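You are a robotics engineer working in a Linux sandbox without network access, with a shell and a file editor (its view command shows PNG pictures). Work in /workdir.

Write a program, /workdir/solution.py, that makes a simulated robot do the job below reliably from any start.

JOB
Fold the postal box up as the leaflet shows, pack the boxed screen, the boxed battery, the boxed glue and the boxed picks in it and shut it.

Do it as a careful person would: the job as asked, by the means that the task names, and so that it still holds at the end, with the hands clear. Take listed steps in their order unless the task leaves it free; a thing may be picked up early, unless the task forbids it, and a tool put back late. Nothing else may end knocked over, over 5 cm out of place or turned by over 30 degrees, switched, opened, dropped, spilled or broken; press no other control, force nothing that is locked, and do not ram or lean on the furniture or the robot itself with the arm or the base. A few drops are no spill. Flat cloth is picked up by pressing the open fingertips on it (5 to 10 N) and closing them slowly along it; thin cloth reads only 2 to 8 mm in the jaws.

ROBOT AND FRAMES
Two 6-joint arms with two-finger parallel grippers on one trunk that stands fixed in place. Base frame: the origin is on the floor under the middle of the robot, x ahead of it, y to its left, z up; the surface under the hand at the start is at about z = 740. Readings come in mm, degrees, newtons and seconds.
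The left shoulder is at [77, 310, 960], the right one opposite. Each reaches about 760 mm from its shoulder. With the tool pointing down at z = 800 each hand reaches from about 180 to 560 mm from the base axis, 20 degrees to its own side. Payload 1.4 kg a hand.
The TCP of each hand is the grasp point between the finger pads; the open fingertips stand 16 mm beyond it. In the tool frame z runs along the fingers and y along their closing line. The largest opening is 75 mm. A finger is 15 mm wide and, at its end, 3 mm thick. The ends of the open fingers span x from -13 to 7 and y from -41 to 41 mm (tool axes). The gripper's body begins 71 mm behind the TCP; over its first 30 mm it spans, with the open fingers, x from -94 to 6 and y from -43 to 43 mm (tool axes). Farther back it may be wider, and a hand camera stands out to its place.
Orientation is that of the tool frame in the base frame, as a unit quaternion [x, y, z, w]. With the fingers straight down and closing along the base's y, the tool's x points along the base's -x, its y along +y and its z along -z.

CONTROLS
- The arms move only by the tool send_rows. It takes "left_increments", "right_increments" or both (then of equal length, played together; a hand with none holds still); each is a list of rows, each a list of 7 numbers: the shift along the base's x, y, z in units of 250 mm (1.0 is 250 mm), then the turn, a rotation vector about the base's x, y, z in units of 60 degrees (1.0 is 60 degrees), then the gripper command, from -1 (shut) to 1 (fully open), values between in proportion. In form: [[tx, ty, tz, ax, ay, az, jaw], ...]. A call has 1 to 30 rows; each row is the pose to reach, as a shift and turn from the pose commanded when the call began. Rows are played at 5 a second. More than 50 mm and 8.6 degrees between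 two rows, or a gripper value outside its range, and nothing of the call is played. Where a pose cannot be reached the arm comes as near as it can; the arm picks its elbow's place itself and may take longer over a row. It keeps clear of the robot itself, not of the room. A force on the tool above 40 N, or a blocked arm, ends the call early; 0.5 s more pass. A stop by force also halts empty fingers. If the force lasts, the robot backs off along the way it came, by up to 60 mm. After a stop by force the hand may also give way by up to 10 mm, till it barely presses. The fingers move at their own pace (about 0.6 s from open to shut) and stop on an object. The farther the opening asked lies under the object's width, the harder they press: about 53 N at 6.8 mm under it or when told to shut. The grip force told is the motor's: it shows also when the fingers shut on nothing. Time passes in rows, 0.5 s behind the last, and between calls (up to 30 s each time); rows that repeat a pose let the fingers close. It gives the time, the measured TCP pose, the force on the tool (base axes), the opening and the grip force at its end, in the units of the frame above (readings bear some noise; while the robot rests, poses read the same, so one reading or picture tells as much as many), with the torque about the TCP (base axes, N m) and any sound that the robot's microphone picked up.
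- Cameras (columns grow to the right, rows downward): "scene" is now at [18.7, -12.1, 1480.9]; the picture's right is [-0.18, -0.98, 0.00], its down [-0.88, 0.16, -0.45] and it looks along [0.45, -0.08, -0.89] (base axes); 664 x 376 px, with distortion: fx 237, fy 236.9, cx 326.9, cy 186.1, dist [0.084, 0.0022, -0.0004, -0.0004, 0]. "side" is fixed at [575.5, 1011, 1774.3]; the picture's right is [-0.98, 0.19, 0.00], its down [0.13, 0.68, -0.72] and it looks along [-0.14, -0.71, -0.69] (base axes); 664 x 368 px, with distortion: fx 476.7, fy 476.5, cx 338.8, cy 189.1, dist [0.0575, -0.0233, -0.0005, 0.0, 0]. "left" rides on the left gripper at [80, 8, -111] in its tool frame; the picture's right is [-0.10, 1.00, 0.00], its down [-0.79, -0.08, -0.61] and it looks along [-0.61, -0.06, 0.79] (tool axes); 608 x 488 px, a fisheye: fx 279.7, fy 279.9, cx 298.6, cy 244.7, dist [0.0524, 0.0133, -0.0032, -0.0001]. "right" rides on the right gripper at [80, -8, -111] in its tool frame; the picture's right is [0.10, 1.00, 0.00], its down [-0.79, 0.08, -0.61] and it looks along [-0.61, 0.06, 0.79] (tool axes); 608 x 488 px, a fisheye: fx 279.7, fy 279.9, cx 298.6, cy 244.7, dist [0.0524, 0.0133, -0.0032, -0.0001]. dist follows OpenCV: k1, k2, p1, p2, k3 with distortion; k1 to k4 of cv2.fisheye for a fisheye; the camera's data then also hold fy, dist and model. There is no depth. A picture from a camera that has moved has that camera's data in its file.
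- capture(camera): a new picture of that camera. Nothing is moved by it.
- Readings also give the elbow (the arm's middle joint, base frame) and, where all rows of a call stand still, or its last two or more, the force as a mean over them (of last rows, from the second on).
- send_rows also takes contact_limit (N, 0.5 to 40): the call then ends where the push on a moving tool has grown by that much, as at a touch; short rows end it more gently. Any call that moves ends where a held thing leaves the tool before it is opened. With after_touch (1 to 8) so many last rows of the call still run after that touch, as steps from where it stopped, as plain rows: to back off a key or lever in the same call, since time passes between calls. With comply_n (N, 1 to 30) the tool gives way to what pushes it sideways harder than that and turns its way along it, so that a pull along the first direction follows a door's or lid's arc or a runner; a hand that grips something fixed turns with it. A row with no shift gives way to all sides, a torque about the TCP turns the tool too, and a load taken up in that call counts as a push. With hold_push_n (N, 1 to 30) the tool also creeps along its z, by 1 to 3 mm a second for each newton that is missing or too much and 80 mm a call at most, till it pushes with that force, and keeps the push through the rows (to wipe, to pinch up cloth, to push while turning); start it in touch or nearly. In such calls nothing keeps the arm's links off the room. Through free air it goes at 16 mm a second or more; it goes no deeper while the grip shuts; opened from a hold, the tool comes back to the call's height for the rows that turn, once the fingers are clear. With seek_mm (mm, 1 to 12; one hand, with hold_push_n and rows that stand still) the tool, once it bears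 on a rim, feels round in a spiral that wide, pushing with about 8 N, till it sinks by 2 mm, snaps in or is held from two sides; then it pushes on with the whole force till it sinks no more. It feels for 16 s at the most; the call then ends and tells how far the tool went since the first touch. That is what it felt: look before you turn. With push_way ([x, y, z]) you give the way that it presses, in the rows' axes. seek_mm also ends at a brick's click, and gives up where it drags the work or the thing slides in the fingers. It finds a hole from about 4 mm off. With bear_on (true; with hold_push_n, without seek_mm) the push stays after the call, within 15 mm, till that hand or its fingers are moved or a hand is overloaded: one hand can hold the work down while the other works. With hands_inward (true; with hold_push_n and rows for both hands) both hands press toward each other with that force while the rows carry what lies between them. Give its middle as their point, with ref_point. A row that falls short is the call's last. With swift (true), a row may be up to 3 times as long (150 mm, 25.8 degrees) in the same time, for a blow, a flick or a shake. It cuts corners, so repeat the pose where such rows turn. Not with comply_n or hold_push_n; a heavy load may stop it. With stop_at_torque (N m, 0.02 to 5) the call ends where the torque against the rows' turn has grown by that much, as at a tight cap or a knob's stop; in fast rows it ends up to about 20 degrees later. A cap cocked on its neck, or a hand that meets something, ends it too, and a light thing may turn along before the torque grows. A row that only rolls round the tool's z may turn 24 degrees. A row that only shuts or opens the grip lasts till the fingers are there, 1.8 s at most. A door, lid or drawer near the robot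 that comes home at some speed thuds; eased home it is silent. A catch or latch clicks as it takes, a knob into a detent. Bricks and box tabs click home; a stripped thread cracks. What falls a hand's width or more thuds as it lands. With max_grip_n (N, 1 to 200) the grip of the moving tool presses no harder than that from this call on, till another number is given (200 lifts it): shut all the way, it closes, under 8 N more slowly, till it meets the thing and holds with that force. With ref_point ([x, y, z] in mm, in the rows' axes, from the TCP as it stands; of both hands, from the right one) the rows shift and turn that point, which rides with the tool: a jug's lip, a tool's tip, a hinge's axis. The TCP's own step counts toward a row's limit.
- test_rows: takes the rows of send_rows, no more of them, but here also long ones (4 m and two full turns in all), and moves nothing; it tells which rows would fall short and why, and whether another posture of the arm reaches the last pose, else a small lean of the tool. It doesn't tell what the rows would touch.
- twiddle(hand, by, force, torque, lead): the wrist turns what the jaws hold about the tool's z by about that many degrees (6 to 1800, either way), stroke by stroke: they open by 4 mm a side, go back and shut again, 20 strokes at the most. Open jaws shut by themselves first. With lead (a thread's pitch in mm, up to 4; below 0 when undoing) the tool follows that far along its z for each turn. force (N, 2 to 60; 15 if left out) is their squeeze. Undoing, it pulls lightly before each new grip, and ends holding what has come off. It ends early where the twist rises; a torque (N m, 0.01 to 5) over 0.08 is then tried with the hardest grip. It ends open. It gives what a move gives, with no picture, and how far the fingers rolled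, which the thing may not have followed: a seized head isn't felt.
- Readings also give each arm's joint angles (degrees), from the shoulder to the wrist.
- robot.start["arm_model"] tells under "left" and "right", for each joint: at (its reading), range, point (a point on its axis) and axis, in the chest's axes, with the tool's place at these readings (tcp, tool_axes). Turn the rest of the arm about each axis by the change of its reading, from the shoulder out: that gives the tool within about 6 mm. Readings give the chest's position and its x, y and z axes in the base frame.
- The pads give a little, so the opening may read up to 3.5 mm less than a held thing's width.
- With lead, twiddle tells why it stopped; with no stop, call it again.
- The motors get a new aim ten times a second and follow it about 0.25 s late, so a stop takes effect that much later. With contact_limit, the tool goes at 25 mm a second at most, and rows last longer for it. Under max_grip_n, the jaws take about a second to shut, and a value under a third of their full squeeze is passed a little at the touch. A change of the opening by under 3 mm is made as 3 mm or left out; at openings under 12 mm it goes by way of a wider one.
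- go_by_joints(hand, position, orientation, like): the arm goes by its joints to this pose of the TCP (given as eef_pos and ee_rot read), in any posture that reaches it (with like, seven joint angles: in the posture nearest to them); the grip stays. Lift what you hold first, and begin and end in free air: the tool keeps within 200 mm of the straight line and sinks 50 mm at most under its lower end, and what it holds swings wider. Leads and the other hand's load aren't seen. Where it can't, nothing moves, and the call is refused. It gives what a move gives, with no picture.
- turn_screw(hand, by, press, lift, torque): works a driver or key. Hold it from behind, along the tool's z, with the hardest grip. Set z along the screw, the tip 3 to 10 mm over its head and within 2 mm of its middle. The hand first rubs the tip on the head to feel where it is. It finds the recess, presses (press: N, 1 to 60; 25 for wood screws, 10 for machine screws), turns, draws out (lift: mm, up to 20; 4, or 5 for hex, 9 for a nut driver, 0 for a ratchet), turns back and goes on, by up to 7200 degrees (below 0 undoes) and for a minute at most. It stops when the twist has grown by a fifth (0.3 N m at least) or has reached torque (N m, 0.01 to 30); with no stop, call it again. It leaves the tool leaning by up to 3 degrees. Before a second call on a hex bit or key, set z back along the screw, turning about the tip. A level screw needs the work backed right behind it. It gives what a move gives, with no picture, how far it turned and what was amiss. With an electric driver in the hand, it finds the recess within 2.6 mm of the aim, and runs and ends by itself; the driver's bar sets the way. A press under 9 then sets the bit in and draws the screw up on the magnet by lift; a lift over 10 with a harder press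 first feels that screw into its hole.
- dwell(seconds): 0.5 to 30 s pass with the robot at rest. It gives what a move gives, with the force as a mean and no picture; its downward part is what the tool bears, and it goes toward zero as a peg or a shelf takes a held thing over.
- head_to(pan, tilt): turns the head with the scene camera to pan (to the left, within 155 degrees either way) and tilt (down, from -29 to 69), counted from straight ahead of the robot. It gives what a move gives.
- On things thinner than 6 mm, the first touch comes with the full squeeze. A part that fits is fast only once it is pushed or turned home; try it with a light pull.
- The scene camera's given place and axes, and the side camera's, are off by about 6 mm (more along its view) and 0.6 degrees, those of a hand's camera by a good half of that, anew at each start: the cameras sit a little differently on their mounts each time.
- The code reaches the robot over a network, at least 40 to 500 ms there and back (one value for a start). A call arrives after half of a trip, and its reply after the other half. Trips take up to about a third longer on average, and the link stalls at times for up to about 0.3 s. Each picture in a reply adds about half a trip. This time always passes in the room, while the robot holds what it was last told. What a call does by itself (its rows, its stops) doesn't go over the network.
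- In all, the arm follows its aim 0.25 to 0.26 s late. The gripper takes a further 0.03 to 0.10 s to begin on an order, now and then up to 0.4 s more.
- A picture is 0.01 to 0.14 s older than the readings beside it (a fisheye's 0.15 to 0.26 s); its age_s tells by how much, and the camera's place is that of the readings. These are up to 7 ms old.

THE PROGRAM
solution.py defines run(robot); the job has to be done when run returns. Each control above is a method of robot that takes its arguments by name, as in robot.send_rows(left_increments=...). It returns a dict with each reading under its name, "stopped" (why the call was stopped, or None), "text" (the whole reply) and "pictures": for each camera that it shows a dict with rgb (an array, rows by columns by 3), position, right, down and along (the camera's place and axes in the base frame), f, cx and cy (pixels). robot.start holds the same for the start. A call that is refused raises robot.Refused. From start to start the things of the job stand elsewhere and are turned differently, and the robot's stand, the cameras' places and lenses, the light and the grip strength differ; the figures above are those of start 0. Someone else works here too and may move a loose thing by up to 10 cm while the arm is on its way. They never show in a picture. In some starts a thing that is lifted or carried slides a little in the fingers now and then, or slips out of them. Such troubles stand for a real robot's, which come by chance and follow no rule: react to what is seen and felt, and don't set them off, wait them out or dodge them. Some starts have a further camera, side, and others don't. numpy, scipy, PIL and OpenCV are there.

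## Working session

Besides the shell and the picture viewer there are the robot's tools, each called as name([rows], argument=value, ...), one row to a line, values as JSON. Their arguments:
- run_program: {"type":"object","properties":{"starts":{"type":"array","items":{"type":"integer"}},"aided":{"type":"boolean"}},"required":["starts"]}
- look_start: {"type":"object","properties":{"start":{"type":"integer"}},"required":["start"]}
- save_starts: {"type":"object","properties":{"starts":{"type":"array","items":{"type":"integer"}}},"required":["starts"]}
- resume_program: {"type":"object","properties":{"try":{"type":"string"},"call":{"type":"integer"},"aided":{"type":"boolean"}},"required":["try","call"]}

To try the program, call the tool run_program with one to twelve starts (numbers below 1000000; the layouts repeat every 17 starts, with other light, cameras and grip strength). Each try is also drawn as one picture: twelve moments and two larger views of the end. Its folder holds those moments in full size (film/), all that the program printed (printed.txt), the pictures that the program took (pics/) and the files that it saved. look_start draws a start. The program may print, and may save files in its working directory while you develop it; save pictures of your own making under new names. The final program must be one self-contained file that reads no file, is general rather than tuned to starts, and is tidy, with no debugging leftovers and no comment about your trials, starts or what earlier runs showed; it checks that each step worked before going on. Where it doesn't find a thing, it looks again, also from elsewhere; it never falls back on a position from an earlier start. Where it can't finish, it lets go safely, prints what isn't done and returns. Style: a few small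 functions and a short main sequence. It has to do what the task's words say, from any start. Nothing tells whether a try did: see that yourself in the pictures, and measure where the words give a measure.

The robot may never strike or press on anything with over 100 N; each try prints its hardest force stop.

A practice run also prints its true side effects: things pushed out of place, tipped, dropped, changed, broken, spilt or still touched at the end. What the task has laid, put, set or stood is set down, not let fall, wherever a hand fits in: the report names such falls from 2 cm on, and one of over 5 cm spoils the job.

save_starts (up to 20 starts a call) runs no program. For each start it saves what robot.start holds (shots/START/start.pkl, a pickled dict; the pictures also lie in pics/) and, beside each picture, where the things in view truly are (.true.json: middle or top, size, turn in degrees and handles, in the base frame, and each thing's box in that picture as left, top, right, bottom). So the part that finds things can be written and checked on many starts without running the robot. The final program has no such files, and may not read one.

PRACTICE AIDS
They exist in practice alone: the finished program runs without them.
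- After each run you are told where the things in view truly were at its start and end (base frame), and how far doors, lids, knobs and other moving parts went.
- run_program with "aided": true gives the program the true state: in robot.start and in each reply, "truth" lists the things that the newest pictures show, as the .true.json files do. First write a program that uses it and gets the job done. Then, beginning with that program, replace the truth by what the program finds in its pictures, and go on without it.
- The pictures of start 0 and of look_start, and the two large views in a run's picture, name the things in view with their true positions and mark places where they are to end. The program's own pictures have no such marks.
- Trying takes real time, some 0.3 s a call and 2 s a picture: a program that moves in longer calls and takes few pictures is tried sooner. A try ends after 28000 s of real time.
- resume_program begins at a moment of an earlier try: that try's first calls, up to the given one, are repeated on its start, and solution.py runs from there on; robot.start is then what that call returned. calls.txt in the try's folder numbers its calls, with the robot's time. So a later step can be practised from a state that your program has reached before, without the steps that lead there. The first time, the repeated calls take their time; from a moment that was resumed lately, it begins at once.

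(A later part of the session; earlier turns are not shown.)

View /tmp/m0.png

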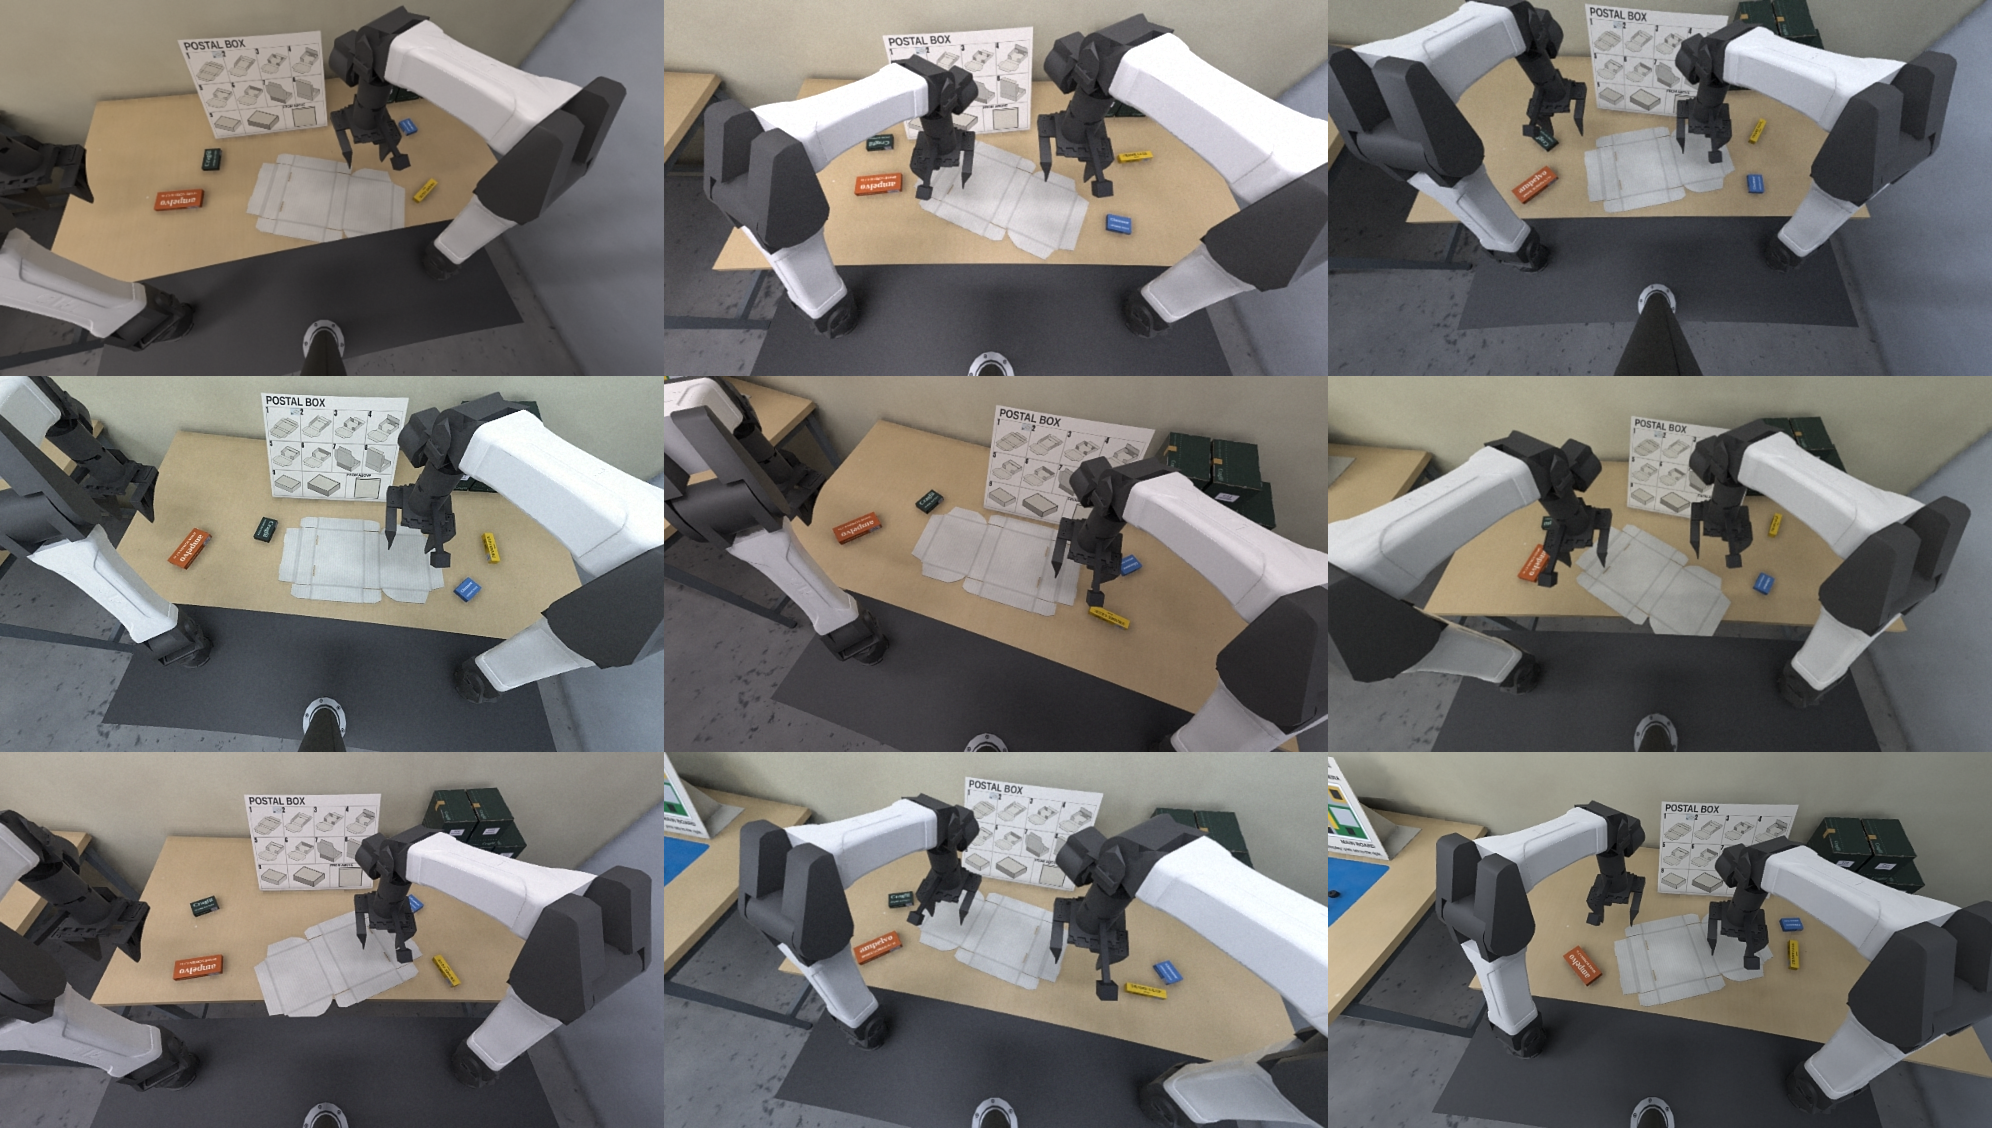

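View /tmp/m1.png

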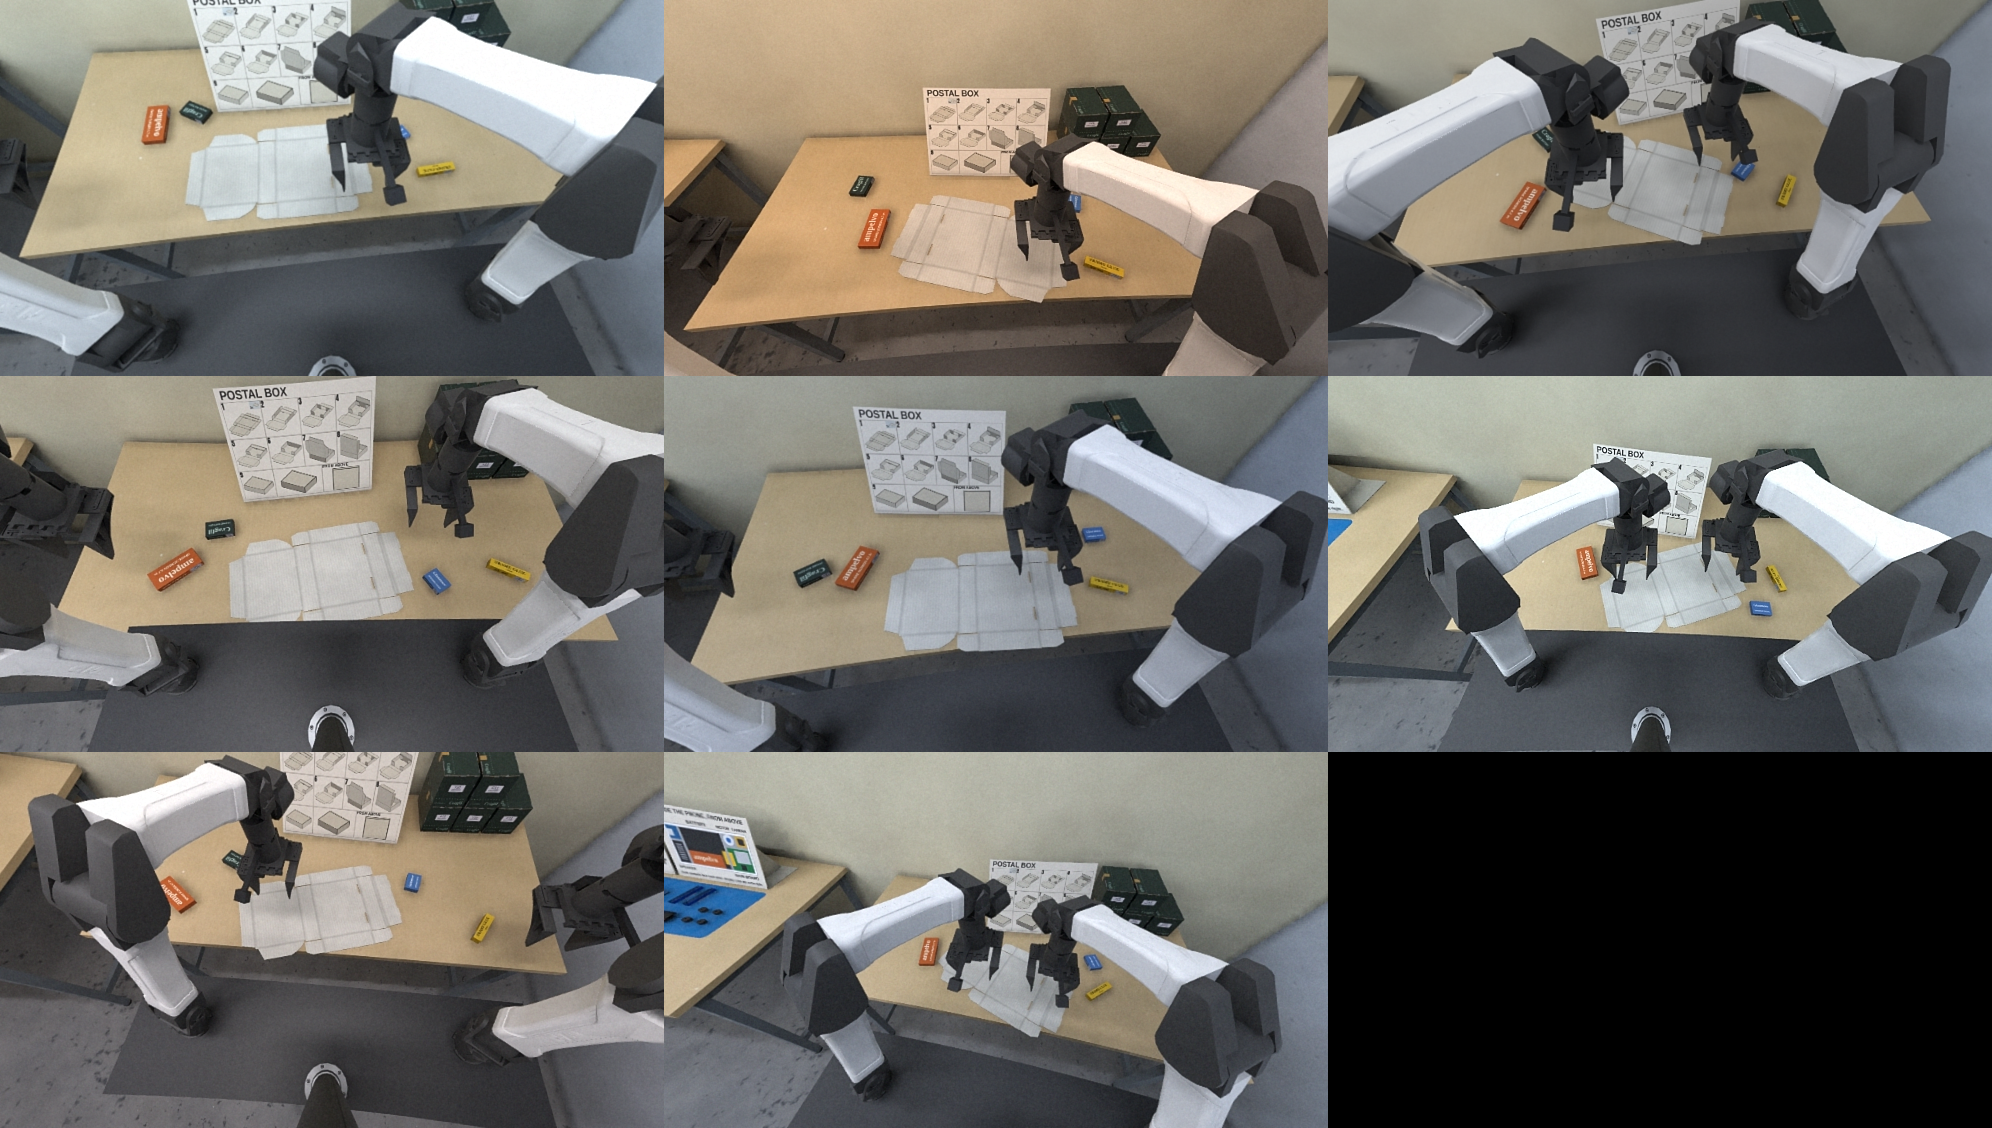

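```bash
cd /workdir; python3 -c "
import json,pickle,os
import numpy as np
for s in range(17):
    st=pickle.load(open(f'shots/{s}/start.pkl','rb'))
    th={}
    for c in ['scene','left','right','side']:
        f=f'shots/{s}/pics/000_{c}.true.json'
        if os.path.exists(f):
            for t in json.load(open(f))['things']: th[t['name']]=t
    print('start',s,list(st['pictures']),st['head pan, tilt'], np.round(st['pictures']['scene']['position']), st['pictures']['scene']['f'], st['pictures']['scene']['rgb'].shape,st['pictures']['left']['f'], st['pictures']['left']['rgb'].shape)
    print('   ',' | '.join(f\"{n[6:]} {t['centre']} {t['yaw']}\" for n,t in th.items() if 'size' in t and 'centre' in t))
    print('    ', set(tuple(t['size']) for t in th.values() if 'size' in t))
    if s in (0,4): print(list(th))
"
cat shots/4/pics/000_right.true.json
```

```text
start 0 ['scene', 'right', 'left', 'side'] [-10.5, 63.0] [  19.  -12. 1481.] 237.0 (376, 664, 3) 279.7 (488, 608, 3)
     box [357.0, -19.0, 741.0] 159.0 | screen [412.0, 383.0, 749.0] 175.0 | battery [551.0, 289.0, 749.0] 83.0 | glue [295.0, -407.0, 750.0] -146.0 | picks [566.0, -443.0, 748.0] -77.0
     {(45.0, 62.0, 17.0), (176.0, 126.0), (59.0, 132.0, 18.0), (203.0, 163.0, 3.0), (24.0, 100.0, 20.0), (52.0, 82.0, 18.0)}
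['postal box', 'boxed screen', 'postal box inside', 'boxed battery', 'boxed glue', 'boxed picks', 'postal box back wall', 'postal box lid', 'postal box right lid wing', 'postal box right back ear', 'postal box left lid wing', 'postal box left back ear', 'postal box lid flap', 'postal box right side', 'postal box left side', 'postal box front wall']
start 1 ['scene', 'right', 'left', 'side'] [-0.4, 61.2] [  22.   -0. 1483.] 273.1 (376, 664, 3) 279.7 (488, 608, 3)
     box [433.0, 34.0, 741.0] 155.0 | screen [429.0, 342.0, 749.0] -173.0 | battery [588.0, 369.0, 749.0] -173.0 | glue [526.0, -457.0, 750.0] 7.0 | picks [300.0, -359.0, 748.0] -13.0
     {(45.0, 62.0, 17.0), (176.0, 126.0), (59.0, 132.0, 18.0), (203.0, 163.0, 3.0), (24.0, 100.0, 20.0), (52.0, 82.0, 18.0)}
start 2 ['scene', 'right', 'left', 'side'] [-0.8, 68.8] [ 1.200e+01 -1.000e+00  1.475e+03] 228.8 (376, 664, 3) 279.7 (488, 608, 3)
     box [372.0, 58.0, 741.0] -169.0 | screen [305.0, 399.0, 749.0] 44.0 | battery [478.0, 397.0, 749.0] 138.0 | glue [504.0, -370.0, 750.0] 60.0 | picks [299.0, -331.0, 748.0] 87.0
     {(45.0, 62.0, 17.0), (176.0, 126.0), (59.0, 132.0, 18.0), (203.0, 163.0, 3.0), (24.0, 100.0, 20.0), (52.0, 82.0, 18.0)}
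start 3 ['scene', 'right', 'left', 'side'] [6.2, 63.8] [  18.    7. 1480.] 252.4 (376, 664, 3) 279.7 (488, 608, 3)
     box [392.0, 3.0, 741.0] -178.0 | screen [368.0, 476.0, 749.0] -108.0 | battery [463.0, 255.0, 749.0] -101.0 | glue [468.0, -470.0, 750.0] 94.0 | picks [319.0, -384.0, 748.0] 47.0
     {(45.0, 62.0, 17.0), (176.0, 126.0), (59.0, 132.0, 18.0), (203.0, 163.0, 3.0), (24.0, 100.0, 20.0), (52.0, 82.0, 18.0)}
start 4 ['scene', 'right', 'left', 'side'] [18.6, 60.4] [  20.   22. 1484.] 278.2 (376, 664, 3) 279.7 (488, 608, 3)
     box [442.0, 70.0, 741.0] 1.0 | screen [383.0, 589.0, 749.0] -129.0 | battery [559.0, 423.0, 749.0] 71.0 | glue [348.0, -207.0, 750.0] 172.0 | picks [528.0, -240.0, 748.0] -135.0
     {(45.0, 62.0, 17.0), (176.0, 126.0), (59.0, 132.0, 18.0), (203.0, 163.0, 3.0), (24.0, 100.0, 20.0), (52.0, 82.0, 18.0)}
['postal box', 'boxed screen', 'postal box inside', 'boxed battery', 'boxed glue', 'boxed picks', 'postal box left front ear', 'postal box wall top', 'postal box inner wall', 'postal box front wall', 'postal box left side', 'postal box left back ear', 'postal box right front ear', 'postal box back wall', 'postal box lid flap', 'postal box right side']
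start 5 ['scene', 'right', 'left', 'side'] [2.0, 61.2] [  22.    2. 1483.] 247.4 (376, 664, 3) 279.7 (488, 608, 3)
     box [404.0, 89.0, 741.0] 147.0 | screen [415.0, 417.0, 749.0] -104.0 | battery [586.0, 399.0, 749.0] -174.0 | glue [600.0, -415.0, 750.0] 67.0 | picks [363.0, -335.0, 748.0] -120.0
     {(45.0, 62.0, 17.0), (176.0, 126.0), (59.0, 132.0, 18.0), (203.0, 163.0, 3.0), (24.0, 100.0, 20.0), (52.0, 82.0, 18.0)}
start 6 ['scene', 'right', 'left', 'side'] [0.0, 60.5] [  23.    0. 1484.] 254.4 (376, 664, 3) 279.7 (488, 608, 3)
     box [397.0, -106.0, 741.0] 23.0 | screen [341.0, 384.0, 749.0] -171.0 | battery [573.0, 420.0, 749.0] 26.0 | glue [325.0, -366.0, 750.0] 112.0 | picks [583.0, -312.0, 748.0] -54.0
     {(45.0, 62.0, 17.0), (176.0, 126.0), (59.0, 132.0, 18.0), (203.0, 163.0, 3.0), (24.0, 100.0, 20.0), (52.0, 82.0, 18.0)}
start 7 ['scene', 'right', 'left', 'side'] [11.7, 60.6] [  21.   14. 1484.] 255.6 (376, 664, 3) 279.7 (488, 608, 3)
     box [439.0, 46.0, 741.0] -12.0 | screen [311.0, 444.0, 749.0] 41.0 | battery [504.0, 445.0, 749.0] 22.0 | glue [333.0, -360.0, 750.0] -1.0 | picks [406.0, -428.0, 748.0] -60.0
     {(45.0, 62.0, 17.0), (176.0, 126.0), (59.0, 132.0, 18.0), (203.0, 163.0, 3.0), (24.0, 100.0, 20.0), (52.0, 82.0, 18.0)}
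start 8 ['scene', 'right', 'left', 'side'] [8.2, 60.6] [  22.   10. 1484.] 243.8 (376, 664, 3) 279.7 (488, 608, 3)
     box [386.0, 2.0, 741.0] -158.0 | screen [303.0, 285.0, 749.0] 141.0 | battery [633.0, 222.0, 749.0] 81.0 | glue [445.0, -384.0, 750.0] 85.0 | picks [565.0, -393.0, 748.0] -169.0
     {(45.0, 62.0, 17.0), (176.0, 126.0), (59.0, 132.0, 18.0), (203.0, 163.0, 3.0), (24.0, 100.0, 20.0), (52.0, 82.0, 18.0)}
start 9 ['scene', 'right', 'left', 'side'] [-5.9, 63.0] [  19.   -7. 1481.] 294.4 (376, 664, 3) 279.7 (488, 608, 3)
     box [461.0, 23.0, 741.0] -1.0 | screen [655.0, 452.0, 749.0] -89.0 | battery [692.0, 341.0, 749.0] 148.0 | glue [408.0, -342.0, 750.0] -176.0 | picks [537.0, -264.0, 748.0] 23.0
     {(45.0, 62.0, 17.0), (176.0, 126.0), (59.0, 132.0, 18.0), (203.0, 163.0, 3.0), (24.0, 100.0, 20.0), (52.0, 82.0, 18.0)}
start 10 ['scene', 'right', 'left', 'side'] [-3.0, 49.4] [  35.   -4. 1498.] 276.0 (376, 664, 3) 279.7 (488, 608, 3)
     box [482.0, 70.0, 741.0] 164.0 | screen [529.0, 331.0, 749.0] 86.0 | battery [707.0, 414.0, 749.0] 81.0 | glue [364.0, -331.0, 750.0] -26.0 | picks [590.0, -307.0, 748.0] -106.0
     {(45.0, 62.0, 17.0), (176.0, 126.0), (59.0, 132.0, 18.0), (203.0, 163.0, 3.0), (24.0, 100.0, 20.0), (52.0, 82.0, 18.0)}
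start 11 ['scene', 'right', 'left', 'side'] [-5.1, 61.7] [  21.   -6. 1482.] 276.5 (376, 664, 3) 279.7 (488, 608, 3)
     box [404.0, -71.0, 741.0] -24.0 | screen [380.0, 339.0, 749.0] -115.0 | battery [609.0, 298.0, 749.0] -52.0 | glue [354.0, -412.0, 750.0] 57.0 | picks [437.0, -308.0, 748.0] -134.0
     {(45.0, 62.0, 17.0), (176.0, 126.0), (59.0, 132.0, 18.0), (203.0, 163.0, 3.0), (24.0, 100.0, 20.0), (52.0, 82.0, 18.0)}
start 12 ['scene', 'right', 'left', 'side'] [-0.8, 65.0] [ 1.700e+01 -1.000e+00  1.479e+03] 273.6 (376, 664, 3) 279.7 (488, 608, 3)
     box [336.0, -44.0, 741.0] 9.0 | screen [345.0, 428.0, 749.0] -141.0 | battery [476.0, 326.0, 749.0] -171.0 | glue [322.0, -499.0, 750.0] -29.0 | picks [293.0, -303.0, 748.0] -59.0
     {(45.0, 62.0, 17.0), (176.0, 126.0), (59.0, 132.0, 18.0), (203.0, 163.0, 3.0), (24.0, 100.0, 20.0), (52.0, 82.0, 18.0)}
start 13 ['scene', 'right', 'left', 'side'] [-7.2, 58.2] [  25.   -9. 1487.] 295.2 (376, 664, 3) 279.7 (488, 608, 3)
     box [371.0, -100.0, 741.0] -4.0 | screen [508.0, 310.0, 749.0] 66.0 | battery [505.0, 430.0, 749.0] -153.0 | glue [364.0, -390.0, 750.0] -23.0 | picks [544.0, -405.0, 748.0] -1.0
     {(45.0, 62.0, 17.0), (176.0, 126.0), (59.0, 132.0, 18.0), (203.0, 163.0, 3.0), (24.0, 100.0, 20.0), (52.0, 82.0, 18.0)}
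start 14 ['scene', 'right', 'left', 'side'] [2.0, 59.6] [  24.    2. 1485.] 223.2 (376, 664, 3) 279.7 (488, 608, 3)
     box [385.0, -125.0, 741.0] 20.0 | screen [443.0, 267.0, 749.0] -70.0 | battery [579.0, 438.0, 749.0] -129.0 | glue [401.0, -437.0, 750.0] 103.0 | picks [285.0, -359.0, 748.0] -2.0
     {(45.0, 62.0, 17.0), (176.0, 126.0), (59.0, 132.0, 18.0), (203.0, 163.0, 3.0), (24.0, 100.0, 20.0), (52.0, 82.0, 18.0)}
start 15 ['scene', 'right', 'left', 'side'] [4.1, 66.1] [  16.    4. 1477.] 258.7 (376, 664, 3) 279.7 (488, 608, 3)
     box [455.0, -5.0, 741.0] 16.0 | screen [448.0, 527.0, 749.0] 141.0 | battery [600.0, 364.0, 749.0] 153.0 | glue [408.0, -443.0, 750.0] 59.0 | picks [564.0, -243.0, 748.0] 77.0
     {(45.0, 62.0, 17.0), (176.0, 126.0), (59.0, 132.0, 18.0), (203.0, 163.0, 3.0), (24.0, 100.0, 20.0), (52.0, 82.0, 18.0)}
start 16 ['scene', 'right', 'left', 'side'] [11.3, 50.7] [  32.   16. 1497.] 222.9 (376, 664, 3) 279.7 (488, 608, 3)
     box [445.0, -3.0, 741.0] -20.0 | screen [515.0, 375.0, 749.0] 102.0 | battery [722.0, 469.0, 749.0] -60.0 | glue [470.0, -289.0, 750.0] 41.0 | picks [595.0, -281.0, 748.0] 111.0
     {(45.0, 62.0, 17.0), (176.0, 126.0), (59.0, 132.0, 18.0), (203.0, 163.0, 3.0), (24.0, 100.0, 20.0), (52.0, 82.0, 18.0)}
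{"time_s": 0.0, "things": [{"name": "postal box", "centre": [442.0, 70.0, 741.0], "size": [203.0, 163.0, 3.0], "yaw": 1.0, "tilt": 0, "foot_top_z": [740.0, 743.0], "box": [314, 141, 461, 270]}, {"name": "boxed screen", "centre": [383.0, 589.0, 749.0], "size": [59.0, 132.0, 18.0], "yaw": -129.0, "tilt": 0, "foot_top_z": [740.0, 758.0], "box": [570, 199, 622, 258]}, {"name": "postal box inside", "top": [442.0, 72.0, 743.0], "size": [176.0, 126.0], "yaw": 1.0}, {"name": "boxed battery", "centre": [559.0, 423.0, 749.0], "size": [52.0, 82.0, 18.0], "yaw": 71.0, "tilt": 0, "foot_top_z": [740.0, 758.0], "box": [487, 267, 530, 304]}, {"name": "boxed glue", "centre": [348.0, -207.0, 750.0], "size": [24.0, 100.0, 20.0], "yaw": 172.0, "tilt": 0, "foot_top_z": [740.0, 760.0], "box": [130, 104, 224, 160]}, {"name": "boxed picks", "centre": [528.0, -240.0, 748.0], "size": [45.0, 62.0, 17.0], "yaw": -135.0, "tilt": 0, "foot_top_z": [740.0, 757.0], "box": [145, 222, 193, 266]}, {"name": "postal box left front ear", "centre": [319.0, -40.0, 741.0], "handles": [[329.0, -63.0, 741.0]], "moves": "turns", "axis": [-1.0, -0.02, 0.0], "pivot": [318.0, -11.0, 741.0], "now": -0.0, "shut_open": [90.0, 0.0], "box": [296, 99, 356, 141]}, {"name": "postal box wall top", "centre": [445.0, -63.0, 741.0], "moves": "turns", "axis": [-1.0, -0.02, 0.0], "pivot": [445.0, -59.0, 741.0], "now": -0.0, "shut_open": [90.0, 0.0], "box": [281, 139, 302, 261]}, {"name": "postal box inner wall", "centre": [446.0, -90.0, 741.0], "handles": [[446.0, -105.0, 741.0]], "moves": "turns", "axis": [-1.0, -0.02, 0.0], "pivot": [445.0, -66.0, 741.0], "now": 0.0, "shut_open": [90.0, 0.0], "box": [250, 137, 296, 261]}, {"name": "postal box front wall", "centre": [445.0, -36.0, 741.0], "moves": "turns", "axis": [-1.0, -0.02, 0.0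], "pivot": [444.0, -11.0, 741.0], "now": -0.0, "shut_open": [90.0, 0.0], "box": [284, 136, 344, 266]}, {"name": "postal box left side", "centre": [316.0, 67.0, 741.0], "moves": "turns", "axis": [-0.02, 1.0, 0.0], "pivot": [341.0, 68.0, 741.0], "now": 0.0, "shut_open": [90.0, 0.0], "box": [343, 103, 474, 167]}, {"name": "postal box left back ear", "centre": [314.0, 173.0, 741.0], "handles": [[324.0, 193.0, 741.0]], "moves": "turns", "axis": [1.0, 0.02, 0.0], "pivot": [314.0, 146.0, 741.0], "now": 0.0, "shut_open": [90.0, 0.0], "box": [455, 131, 499, 171]}, {"name": "postal box right front ear", "centre": [570.0, -34.0, 741.0], "handles": [[566.0, -57.0, 741.0]], "moves": "turns", "axis": [-1.0, -0.02, 0.0], "pivot": [570.0, -5.0, 741.0], "now": -0.0, "shut_open": [90.0, 0.0], "box": [277, 263, 316, 284]}, {"name": "postal box back wall", "centre": [440.0, 176.0, 741.0], "moves": "turns", "axis": [1.0, 0.02, 0.0], "pivot": [440.0, 152.0, 741.0], "now": -0.0, "shut_open": [90.0, 0.0], "box": [411, 161, 488, 273]}, {"name": "postal box lid flap", "centre": [435.0, 372.0, 741.0], "handles": [[435.0, 385.0, 741.0]], "moves": "turns", "axis": [1.0, 0.02, 0.0], "pivot": [436.0, 353.0, 741.0], "now": 0.0, "shut_open": [90.0, 0.0], "box": [493, 189, 556, 272]}, {"name": "postal box right side", "centre": [568.0, 73.0, 741.0], "moves": "turns", "axis": [0.02, -1.0, 0.0], "pivot": [544.0, 72.0, 741.0], "now": 0.0, "shut_open": [90.0, 0.0], "box": [312, 264, 372, 288]}]}
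```

```bash
cd /workdir; python3 -c "
from PIL import Image
im=Image.open('shots/12/pics/000_scene.png').crop((200,0,390,135)); im=im.resize((im.width*8,im.height*8),Image.BICUBIC); im.save('/tmp/a.png')
"
```

```text
(no output)
```

View /tmp/a.png

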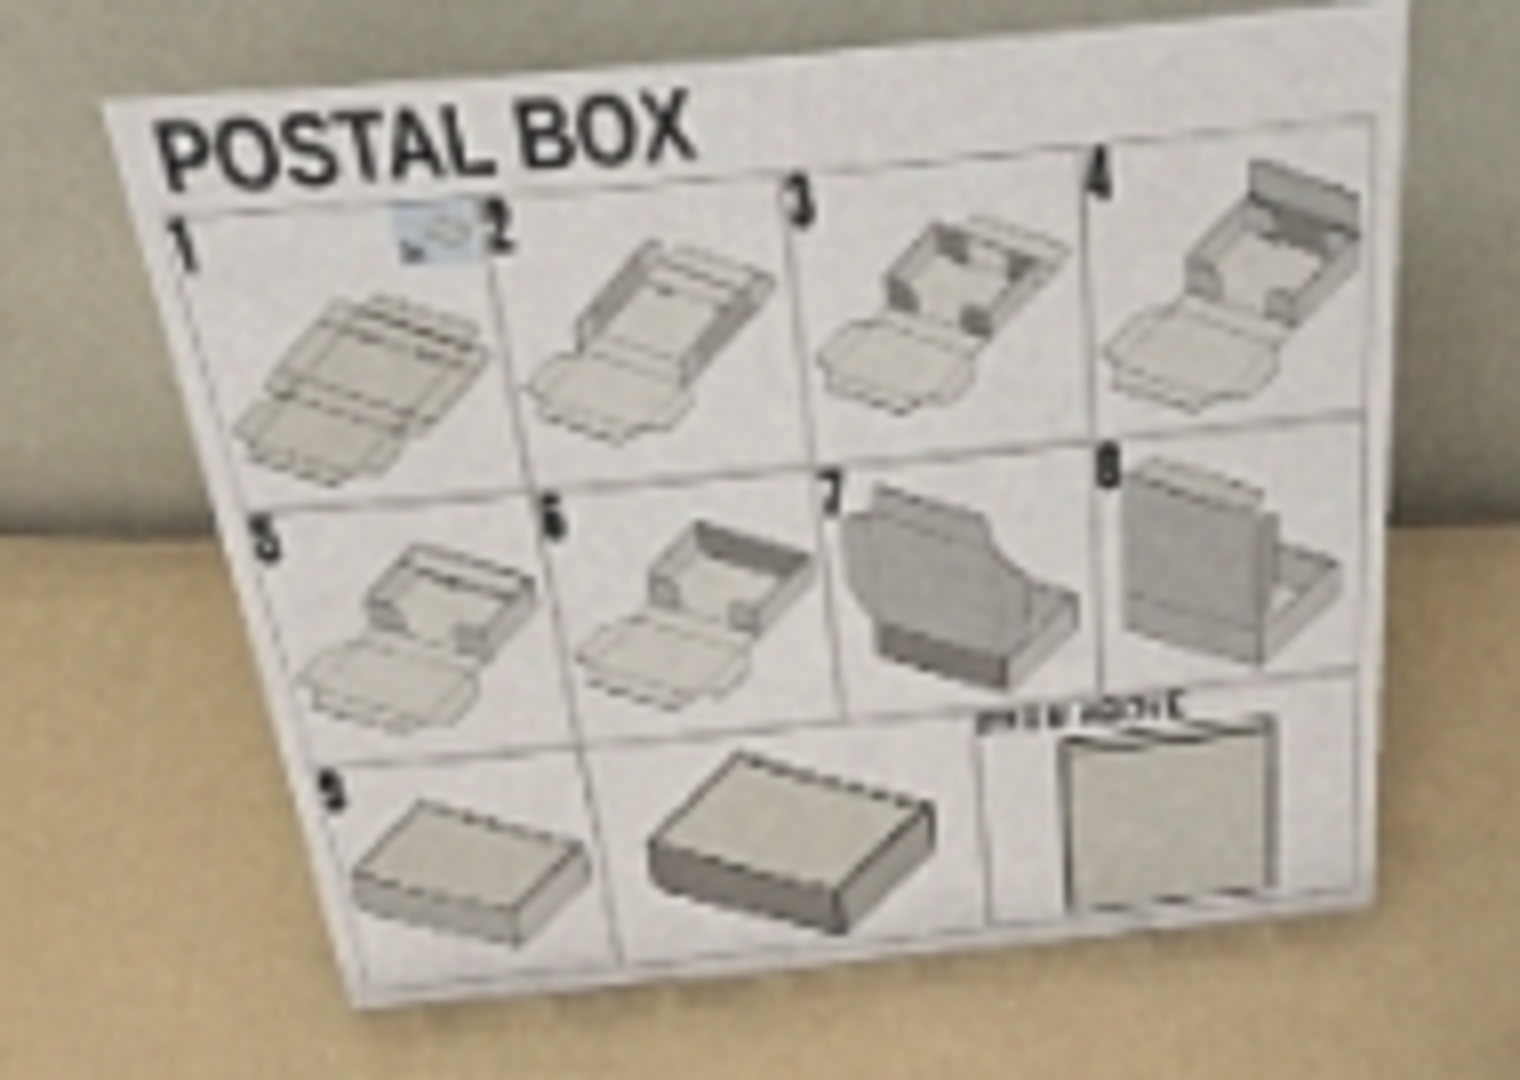

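```bash
mkdir -p /workdir/dev && cd /workdir/dev && cat > base0.py <<'EOF'
import numpy as np, cv2, pickle, json
from scipy.spatial.transform import Rotation as Rot

DOWN = np.diag([-1.0, 1.0, -1.0])
def rz(d): return Rot.from_euler('z', d, degrees=True).as_matrix()
def ry(d): return Rot.from_euler('y', d, degrees=True).as_matrix()
def rx(d): return Rot.from_euler('x', d, degrees=True).as_matrix()

class Bot:
    def __init__(s, robot):
        s.r = robot; s.last = robot.start
        s.cmd = {h: s.pose(h) for h in ('left', 'right')}
        s.jaw = {'left': 1.0, 'right': 1.0}
        s.log = []
    def pose(s, h):
        return np.array(s.last[h + '_eef_pos'], float), Rot.from_quat(s.last[h + '_ee_rot']).as_matrix()
    def rows(s, h, p, R, jaw, n):
        p0, R0 = s.cmd[h]
        rv = Rot.from_matrix(R @ R0.T).as_rotvec(degrees=True)
        return [list((p - p0) * (i + 1) / n / 250) + list(rv * (i + 1) / n / 60) + [jaw] for i in range(n)]
    def move(s, step=40, hold=0, **kw):
        tg = {h: kw.pop(h) for h in ('left', 'right') if h in kw}
        n = 1
        for h, t in tg.items():
            p0, R0 = s.cmd[h]
            n = max(n, int(np.ceil(np.linalg.norm(np.array(t[0]) - p0) / step)), int(np.ceil(np.degrees(Rot.from_matrix(t[1] @ R0.T).magnitude()) / 8)))
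        args = {}
        for h, t in tg.items():
            if len(t) > 2: s.jaw[h] = t[2]
            r = s.rows(h, np.array(t[0], float), t[1], s.jaw[h], n)
            args[h + '_increments'] = r + [r[-1]] * hold
        s.last = s.r.send_rows(**args, **kw)
        for h, t in tg.items(): s.cmd[h] = (np.array(t[0], float), t[1])
        for h in tg:
            p, R = s.pose(h)
            print(h, 'cmd', np.round(s.cmd[h][0], 1), 'err', np.round(p - s.cmd[h][0], 1), 'rot', np.round(Rot.from_matrix(R @ s.cmd[h][1].T).as_rotvec(degrees=True), 1), 'F', s.last[h + '_contact_force'], s.last['stopped'], 'n', n, 't', s.last['t'])
        return s.last
    def cap(s, c):
        r = s.r.capture(camera=c); s.log.append(r); return r
EOF
cat base0.py - > ../solution.py <<'EOF'

def run(robot):
    b = Bot(robot)
    r = b.move(left=([300, 450, 1000], DOWN), right=([300, -450, 1000], DOWN))
    print(r['text']); print(list(r), list(r['pictures']))
    r = robot.head_to(pan=0, tilt=62); print(r['text'], list(r['pictures']))
    r = b.cap('scene'); print(r['text'], list(r))
    b.move(right=([380, -100, 1020], ry(-60) @ DOWN)); b.cap('right')
    b.move(right=([480, -30, 960], ry(-40) @ DOWN)); b.cap('right')
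    b.move(right=([300, -60, 900], ry(30) @ DOWN)); b.cap('right')
    b.move(right=([330, -60, 820], ry(10) @ DOWN)); b.cap('right')
    b.move(right=([330, -400, 950], DOWN), left=([330, 120, 830], ry(10) @ DOWN)); b.cap('left')
    b.move(left=([330, 200, 830], rz(-90) @ DOWN, -1)); b.cap('left'); b.cap('side'); b.cap('scene')
    pickle.dump(b.log, open('log.pkl', 'wb'))
EOF
```

```text
(no output)
```

run_program(starts=[3], aided=true)

```text
start 3: the program ran to its end; ended at 26 s after 17 calls; force stops 0; side effects: none; picture: runs/002_start3/film.png
truly, at the start (base frame, mm): postal box middle [392.0, 3.0, 741.0], turned -178.0 degrees; boxed screen middle [368.0, 476.0, 749.0], turned -108.0 degrees; postal box inside top [392.0, 1.0, 743.0], turned -178.0 degrees; boxed battery middle [463.0, 255.0, 749.0], turned -101.0 degrees; boxed glue middle [468.0, -470.0, 750.0], turned 94.0 degrees; boxed picks middle [319.0, -384.0, 748.0], turned 47.0 degrees; postal box right back ear middle [270.0, -106.0, 741.0], turned to 0.0 degrees (shut 90.0, open 0.0); postal box right lid wing middle [283.0, -210.0, 741.0], turned to 0.0 degrees (shut 90.0, open 0.0); postal box back wall middle [395.0, -103.0, 741.0], turned to -0.0 degrees (shut 90.0, open 0.0); postal box lid middle [399.0, -203.0, 741.0], turned to 0.0 degrees (shut 90.0, open 0.0); postal box right side middle [266.0, -1.0, 741.0], turned to 0.0 degrees (shut 90.0, open 0.0); postal box lid flap middle [402.0, -299.0, 741.0], turned to 0.0 degrees (shut 90.0, open 0.0); postal box left lid wing middle [514.0, -202.0, 741.0], turned to 0.0 degrees (shut 90.0, open 0.0); postal box left back ear middle [521.0, -98.0, 741.0], turned to 0.0 degrees (shut 90.0, open 0.0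); postal box right front ear middle [262.0, 106.0, 741.0], turned to -0.0 degrees (shut 90.0, open 0.0); postal box left side middle [517.0, 7.0, 741.0], turned to 0.0 degrees (shut 90.0, open 0.0)
truly, at the end (base frame, mm): postal box middle [392.0, 3.0, 741.0], turned -178.0 degrees; boxed screen middle [368.0, 476.0, 749.0], turned -108.0 degrees; postal box inside top [392.0, 1.0, 743.0], turned -178.0 degrees; boxed battery middle [463.0, 255.0, 749.0], turned -101.0 degrees; boxed glue middle [468.0, -470.0, 750.0], turned 94.0 degrees; boxed picks middle [319.0, -384.0, 748.0], turned 47.0 degrees; postal box inner wall middle [386.0, 163.0, 741.0], turned to 0.0 degrees (shut 90.0, open 0.0); postal box wall top middle [387.0, 136.0, 741.0], turned to -0.0 degrees (shut 90.0, open 0.0); postal box front wall middle [388.0, 109.0, 741.0], turned to -0.0 degrees (shut 90.0, open 0.0); postal box right front ear middle [262.0, 106.0, 741.0], turned to -0.0 degrees (shut 90.0, open 0.0); postal box left front ear middle [513.0, 115.0, 741.0], turned to -0.0 degrees (shut 90.0, open 0.0); postal box right side middle [266.0, -1.0, 741.0], turned to 0.0 degrees (shut 90.0, open 0.0); postal box lid flap middle [402.0, -299.0, 741.0], turned to 0.0 degrees (shut 90.0, open 0.0); postal box left side middle [517.0, 7.0, 741.0], turned to 0.0 degrees (shut 90.0, open 0.0); postal box right lid wing middle [283.0, -210.0, 741.0], turned to 0.0 degrees (shut 90.0, open 0.0); postal box lid middle [399.0, -203.0, 741.0], turned to 0.0 degrees (shut 90.0, open 0.0)
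truly, parts that move: postal box right back ear turns from 90 (shut) to 0 (open) degrees: 0 at the start, 0 to 0 on the way, 0 at the end; postal box right lid wing turns from 90 (shut) to 0 (open) degrees: 0 at the start, 0 to 0 on the way, 0 at the end; postal box back wall turns from 90 (shut) to 0 (open) degrees: -0 at the start, -0 to -0 on the way, -0 at the end; postal box lid turns from 90 (shut) to 0 (open) degrees: 0 at the start, 0 to 0 on the way, 0 at the end; postal box right side turns from 90 (shut) to 0 (open) degrees: 0 at the start, 0 to 0 on the way, 0 at the end; postal box lid flap turns from 90 (shut) to 0 (open) degrees: 0 at the start, 0 to 0 on the way, 0 at the end; postal box left lid wing turns from 90 (shut) to 0 (open) degrees: 0 at the start, 0 to 0 on the way, 0 at the end; postal box left back ear turns from 90 (shut) to 0 (open) degrees: 0 at the start, 0 to 0 on the way, 0 at the end

right_contact_force: [-1.2, 1.0, -0.6]
right_wrist_torque: [-0.06, 0.02, -0.05]
right_width: 75.0
right_finger_force: 0.1
right_joint angles: [-27.9, 10.5, 0.0, 88.4, 80.8, 90.3, -27.7]
right_elbow: [119.9, -332.1, 1220.0]
left joints allow a turn about the tool's z of: [90.0, -150.0]
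right joints allow a turn about the tool's z of: [150.0, -90.0]
chest position: [-0.0, -0.0, 960.2]
chest axes: [[1.0, 0.0, 0.0], [0.0, 1.0, 0.0], [0.0, 0.0, 1.0]]
head pan, tilt: [6.2, 63.8]
['stopped', 'text', 't', 'left_eef_pos', 'left_ee_rot', 'left_contact_force', 'left_wrist_torque', 'left_width', 'left_finger_force', 'left_joint angles', 'left_elbow', 'right_eef_pos', 'right_ee_rot', 'right_contact_force', 'right_wrist_torque', 'right_width', 'right_finger_force', 'right_joint angles', 'right_elbow', "left joints allow a turn about the tool's z of", "right joints allow a turn about the tool's z of", 'chest position', 'chest axes', 'head pan, tilt', 'truth', 'pictures'] []
t: 4.0
left_eef_pos: [300.0, 451.9, 999.8]
left_ee_rot: [0.001, 1.0, 0.003, 0.001]
left_contact_force: [1.2, 0.6, 0.1]
left_wrist_torque: [0.01, 0.03, -0.05]
left_width: 75.0
left_finger_force: 0.1
left_joint angles: [-28.0, 10.8, 0.0, 88.2, 80.7, 90.2, -28.1]
left_elbow: [121.0, 333.0, 1219.3]
right_eef_pos: [299.2, -450.8, 1000.5]
right_ee_rot: [0.003, 1.0, -0.004, 0.002]
right_contact_force: [-0.3, 0.3, -0.3]
right_wrist_torque: [-0.04, -0.01, -0.02]
right_width: 75.0
right_finger_force: 0.1
right_joint angles: [-28.0, 10.5, 0.0, 88.4, 80.7, 90.3, -27.7]
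right_elbow: [119.9, -332.1, 1220.0]
chest position: [-0.0, -0.0, 960.2]
chest axes: [[1.0, 0.0, 0.0], [0.0, 1.0, 0.0], [0.0, 0.0, 1.0]]
head pan, tilt: [0.1, 61.9] []
taken ['stopped', 'text', 'taken', 'truth', 'pictures']
right cmd [ 380. -100. 1020.] err [-0.7 -1.  -0.5] rot [-0.3  0.7  0.2] F [-1.5, -1.1, -1.1] None n 9 t 7.5
right cmd [480. -30. 960.] err [ 1.5 -0.7  2. ] rot [-0.2 -0.5 -0.1] F [-2.3, -1.5, -1.1] None n 4 t 10.0
right cmd [300. -60. 900.] err [20.7  3.7  6.7] rot [ 0.3 -8.6  0.1] F [0.4, 0.5, 0.4] None n 9 t 13.6
right cmd [330. -60. 820.] err [17.9  3.6  5.6] rot [ 0.3 -7.9 -0. ] F [0.9, 0.9, 0.0] None n 3 t 15.9
left cmd [330. 120. 830.] err [-2.   3.   0.1] rot [ 0.2 -0.2 -0. ] F [-1.7, 0.6, -0.1] None n 10 t 19.7
right cmd [ 330. -400.  950.] err [19.1  4.   5.1] rot [-0.1 -8.4 -0.3] F [-0.4, 0.5, -0.7] None n 10 t 19.7
left cmd [330. 200. 830.] err [-1.1  0.   0.5] rot [0.2 0.2 0.2] F [-1.8, -0.2, -0.3] None n 12 t 24.0
```

```bash
cd /workdir/runs/002_start3; ls . pics film; cat calls.txt | cut -c1-200; head -30 printed.txt; python3 -c "
from PIL import Image
import glob
fs=sorted(glob.glob('pics/*_right.png'))
print(fs)
"
```

```text
.:
calls.txt
film
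film.png
log.pkl
pics
printed.txt
solution.py

film:
00_0s.png
01_4s.png
02_4s.png
03_10s.png
04_10s.png
05_16s.png
06_16s.png
07_24s.png
08_24s.png
09_26s.png
10_26s.png
11_26s.png

pics:
000_left.json
000_left.png
000_right.json
000_right.png
000_scene.json
000_scene.png
000_side.json
000_side.png
003_scene.json
003_scene.png
005_right.json
005_right.png
008_right.json
008_right.png
010_right.json
010_right.png
013_right.json
013_right.png
015_left.json
015_left.png
018_left.json
018_left.png
019_side.json
019_side.png
020_scene.json
020_scene.png
1 2.4 s send_rows
2 4.0 s head_to
3 4.4 s capture
4 7.5 s send_rows
5 8.0 s capture
6 10.0 s send_rows
7 10.5 s capture
8 13.6 s send_rows
9 14.1 s capture
10 15.9 s send_rows
11 16.4 s capture
12 19.7 s send_rows
13 20.2 s capture
14 24.0 s send_rows
15 24.5 s capture
16 25.2 s capture
17 25.9 s capture
left cmd [ 300.  450. 1000.] err [ 0.   1.9 -0.2] rot [ 0.3 -0.1 -0.1] F [1.1, 1.2, 1.2] None n 8 t 2.4
right cmd [ 300. -450. 1000.] err [-0.9 -0.6  0.5] rot [-0.5 -0.2 -0.3] F [-1.2, 1.0, -0.6] None n 8 t 2.4
t: 2.4
left_eef_pos: [300.0, 451.9, 999.8]
left_ee_rot: [0.001, 1.0, 0.003, 0.001]
left_contact_force: [1.1, 1.2, 1.2]
left_wrist_torque: [-0.03, -0.03, -0.01]
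left_width: 75.0
left_finger_force: 0.1
left_joint angles: [-28.0, 10.8, 0.0, 88.2, 80.7, 90.2, -28.1]
left_elbow: [121.0, 333.0, 1219.3]
right_eef_pos: [299.1, -450.6, 1000.5]
right_ee_rot: [0.003, 1.0, -0.004, 0.002]
right_contact_force: [-1.2, 1.0, -0.6]
right_wrist_torque: [-0.06, 0.02, -0.05]
right_width: 75.0
right_finger_force: 0.1
right_joint angles: [-27.9, 10.5, 0.0, 88.4, 80.8, 90.3, -27.7]
right_elbow: [119.9, -332.1, 1220.0]
left joints allow a turn about the tool's z of: [90.0, -150.0]
right joints allow a turn about the tool's z of: [150.0, -90.0]
chest position: [-0.0, -0.0, 960.2]
chest axes: [[1.0, 0.0, 0.0], [0.0, 1.0, 0.0], [0.0, 0.0, 1.0]]
head pan, tilt: [6.2, 63.8]
['stopped', 'text', 't', 'left_eef_pos', 'left_ee_rot', 'left_contact_force', 'left_wrist_torque', 'left_width', 'left_finger_force', 'left_joint angles', 'left_elbow', 'right_eef_pos', 'right_ee_rot', 'right_contact_force', 'right_wrist_torque', 'right_width', 'right_finger_force', 'right_joint angles', 'right_elbow', "left joints allow a turn about the tool's z of", "right joints allow a turn about the tool's z of", 'chest position', 'chest axes', 'head pan, tilt', 'truth', 'pictures'] []
t: 4.0
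left_eef_pos: [300.0, 451.9, 999.8]
left_ee_rot: [0.001, 1.0, 0.003, 0.001]
left_contact_force: [1.2, 0.6, 0.1]
left_wrist_torque: [0.01, 0.03, -0.05]
['pics/000_right.png', 'pics/005_right.png', 'pics/008_right.png', 'pics/010_right.png', 'pics/013_right.png']
```

```bash
cd /workdir/dev; cat > mont.py <<'EOF'
#!/usr/bin/env python3
"""mont.py out cols scale files... : montage with labels"""
import sys
from PIL import Image, ImageDraw
out, cols, sc = sys.argv[1], int(sys.argv[2]), float(sys.argv[3])
fs = sys.argv[4:]
ims = [Image.open(f).convert('RGB') for f in fs]
ims = [i.resize((int(i.width*sc), int(i.height*sc)), Image.BICUBIC) for i in ims]
W = max(i.width for i in ims); H = max(i.height for i in ims)
m = Image.new('RGB', (W*cols, H*((len(ims)+cols-1)//cols)))
for k, (i, f) in enumerate(zip(ims, fs)):
    ImageDraw.Draw(i).text((3, 3), f.split('/')[-1], fill=(255, 255, 0))
    m.paste(i, ((k % cols)*W, (k//cols)*H))
m.save(out)
EOF
cd /workdir/runs/002_start3/pics; python3 /workdir/dev/mont.py /tmp/a.png 3 1 005_right.png 008_right.png 010_right.png 013_right.png 015_left.png 018_left.png;  python3 /workdir/dev/mont.py /tmp/b.png 1 2 003_scene.png 019_side.png
```

```text
(no output)
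```

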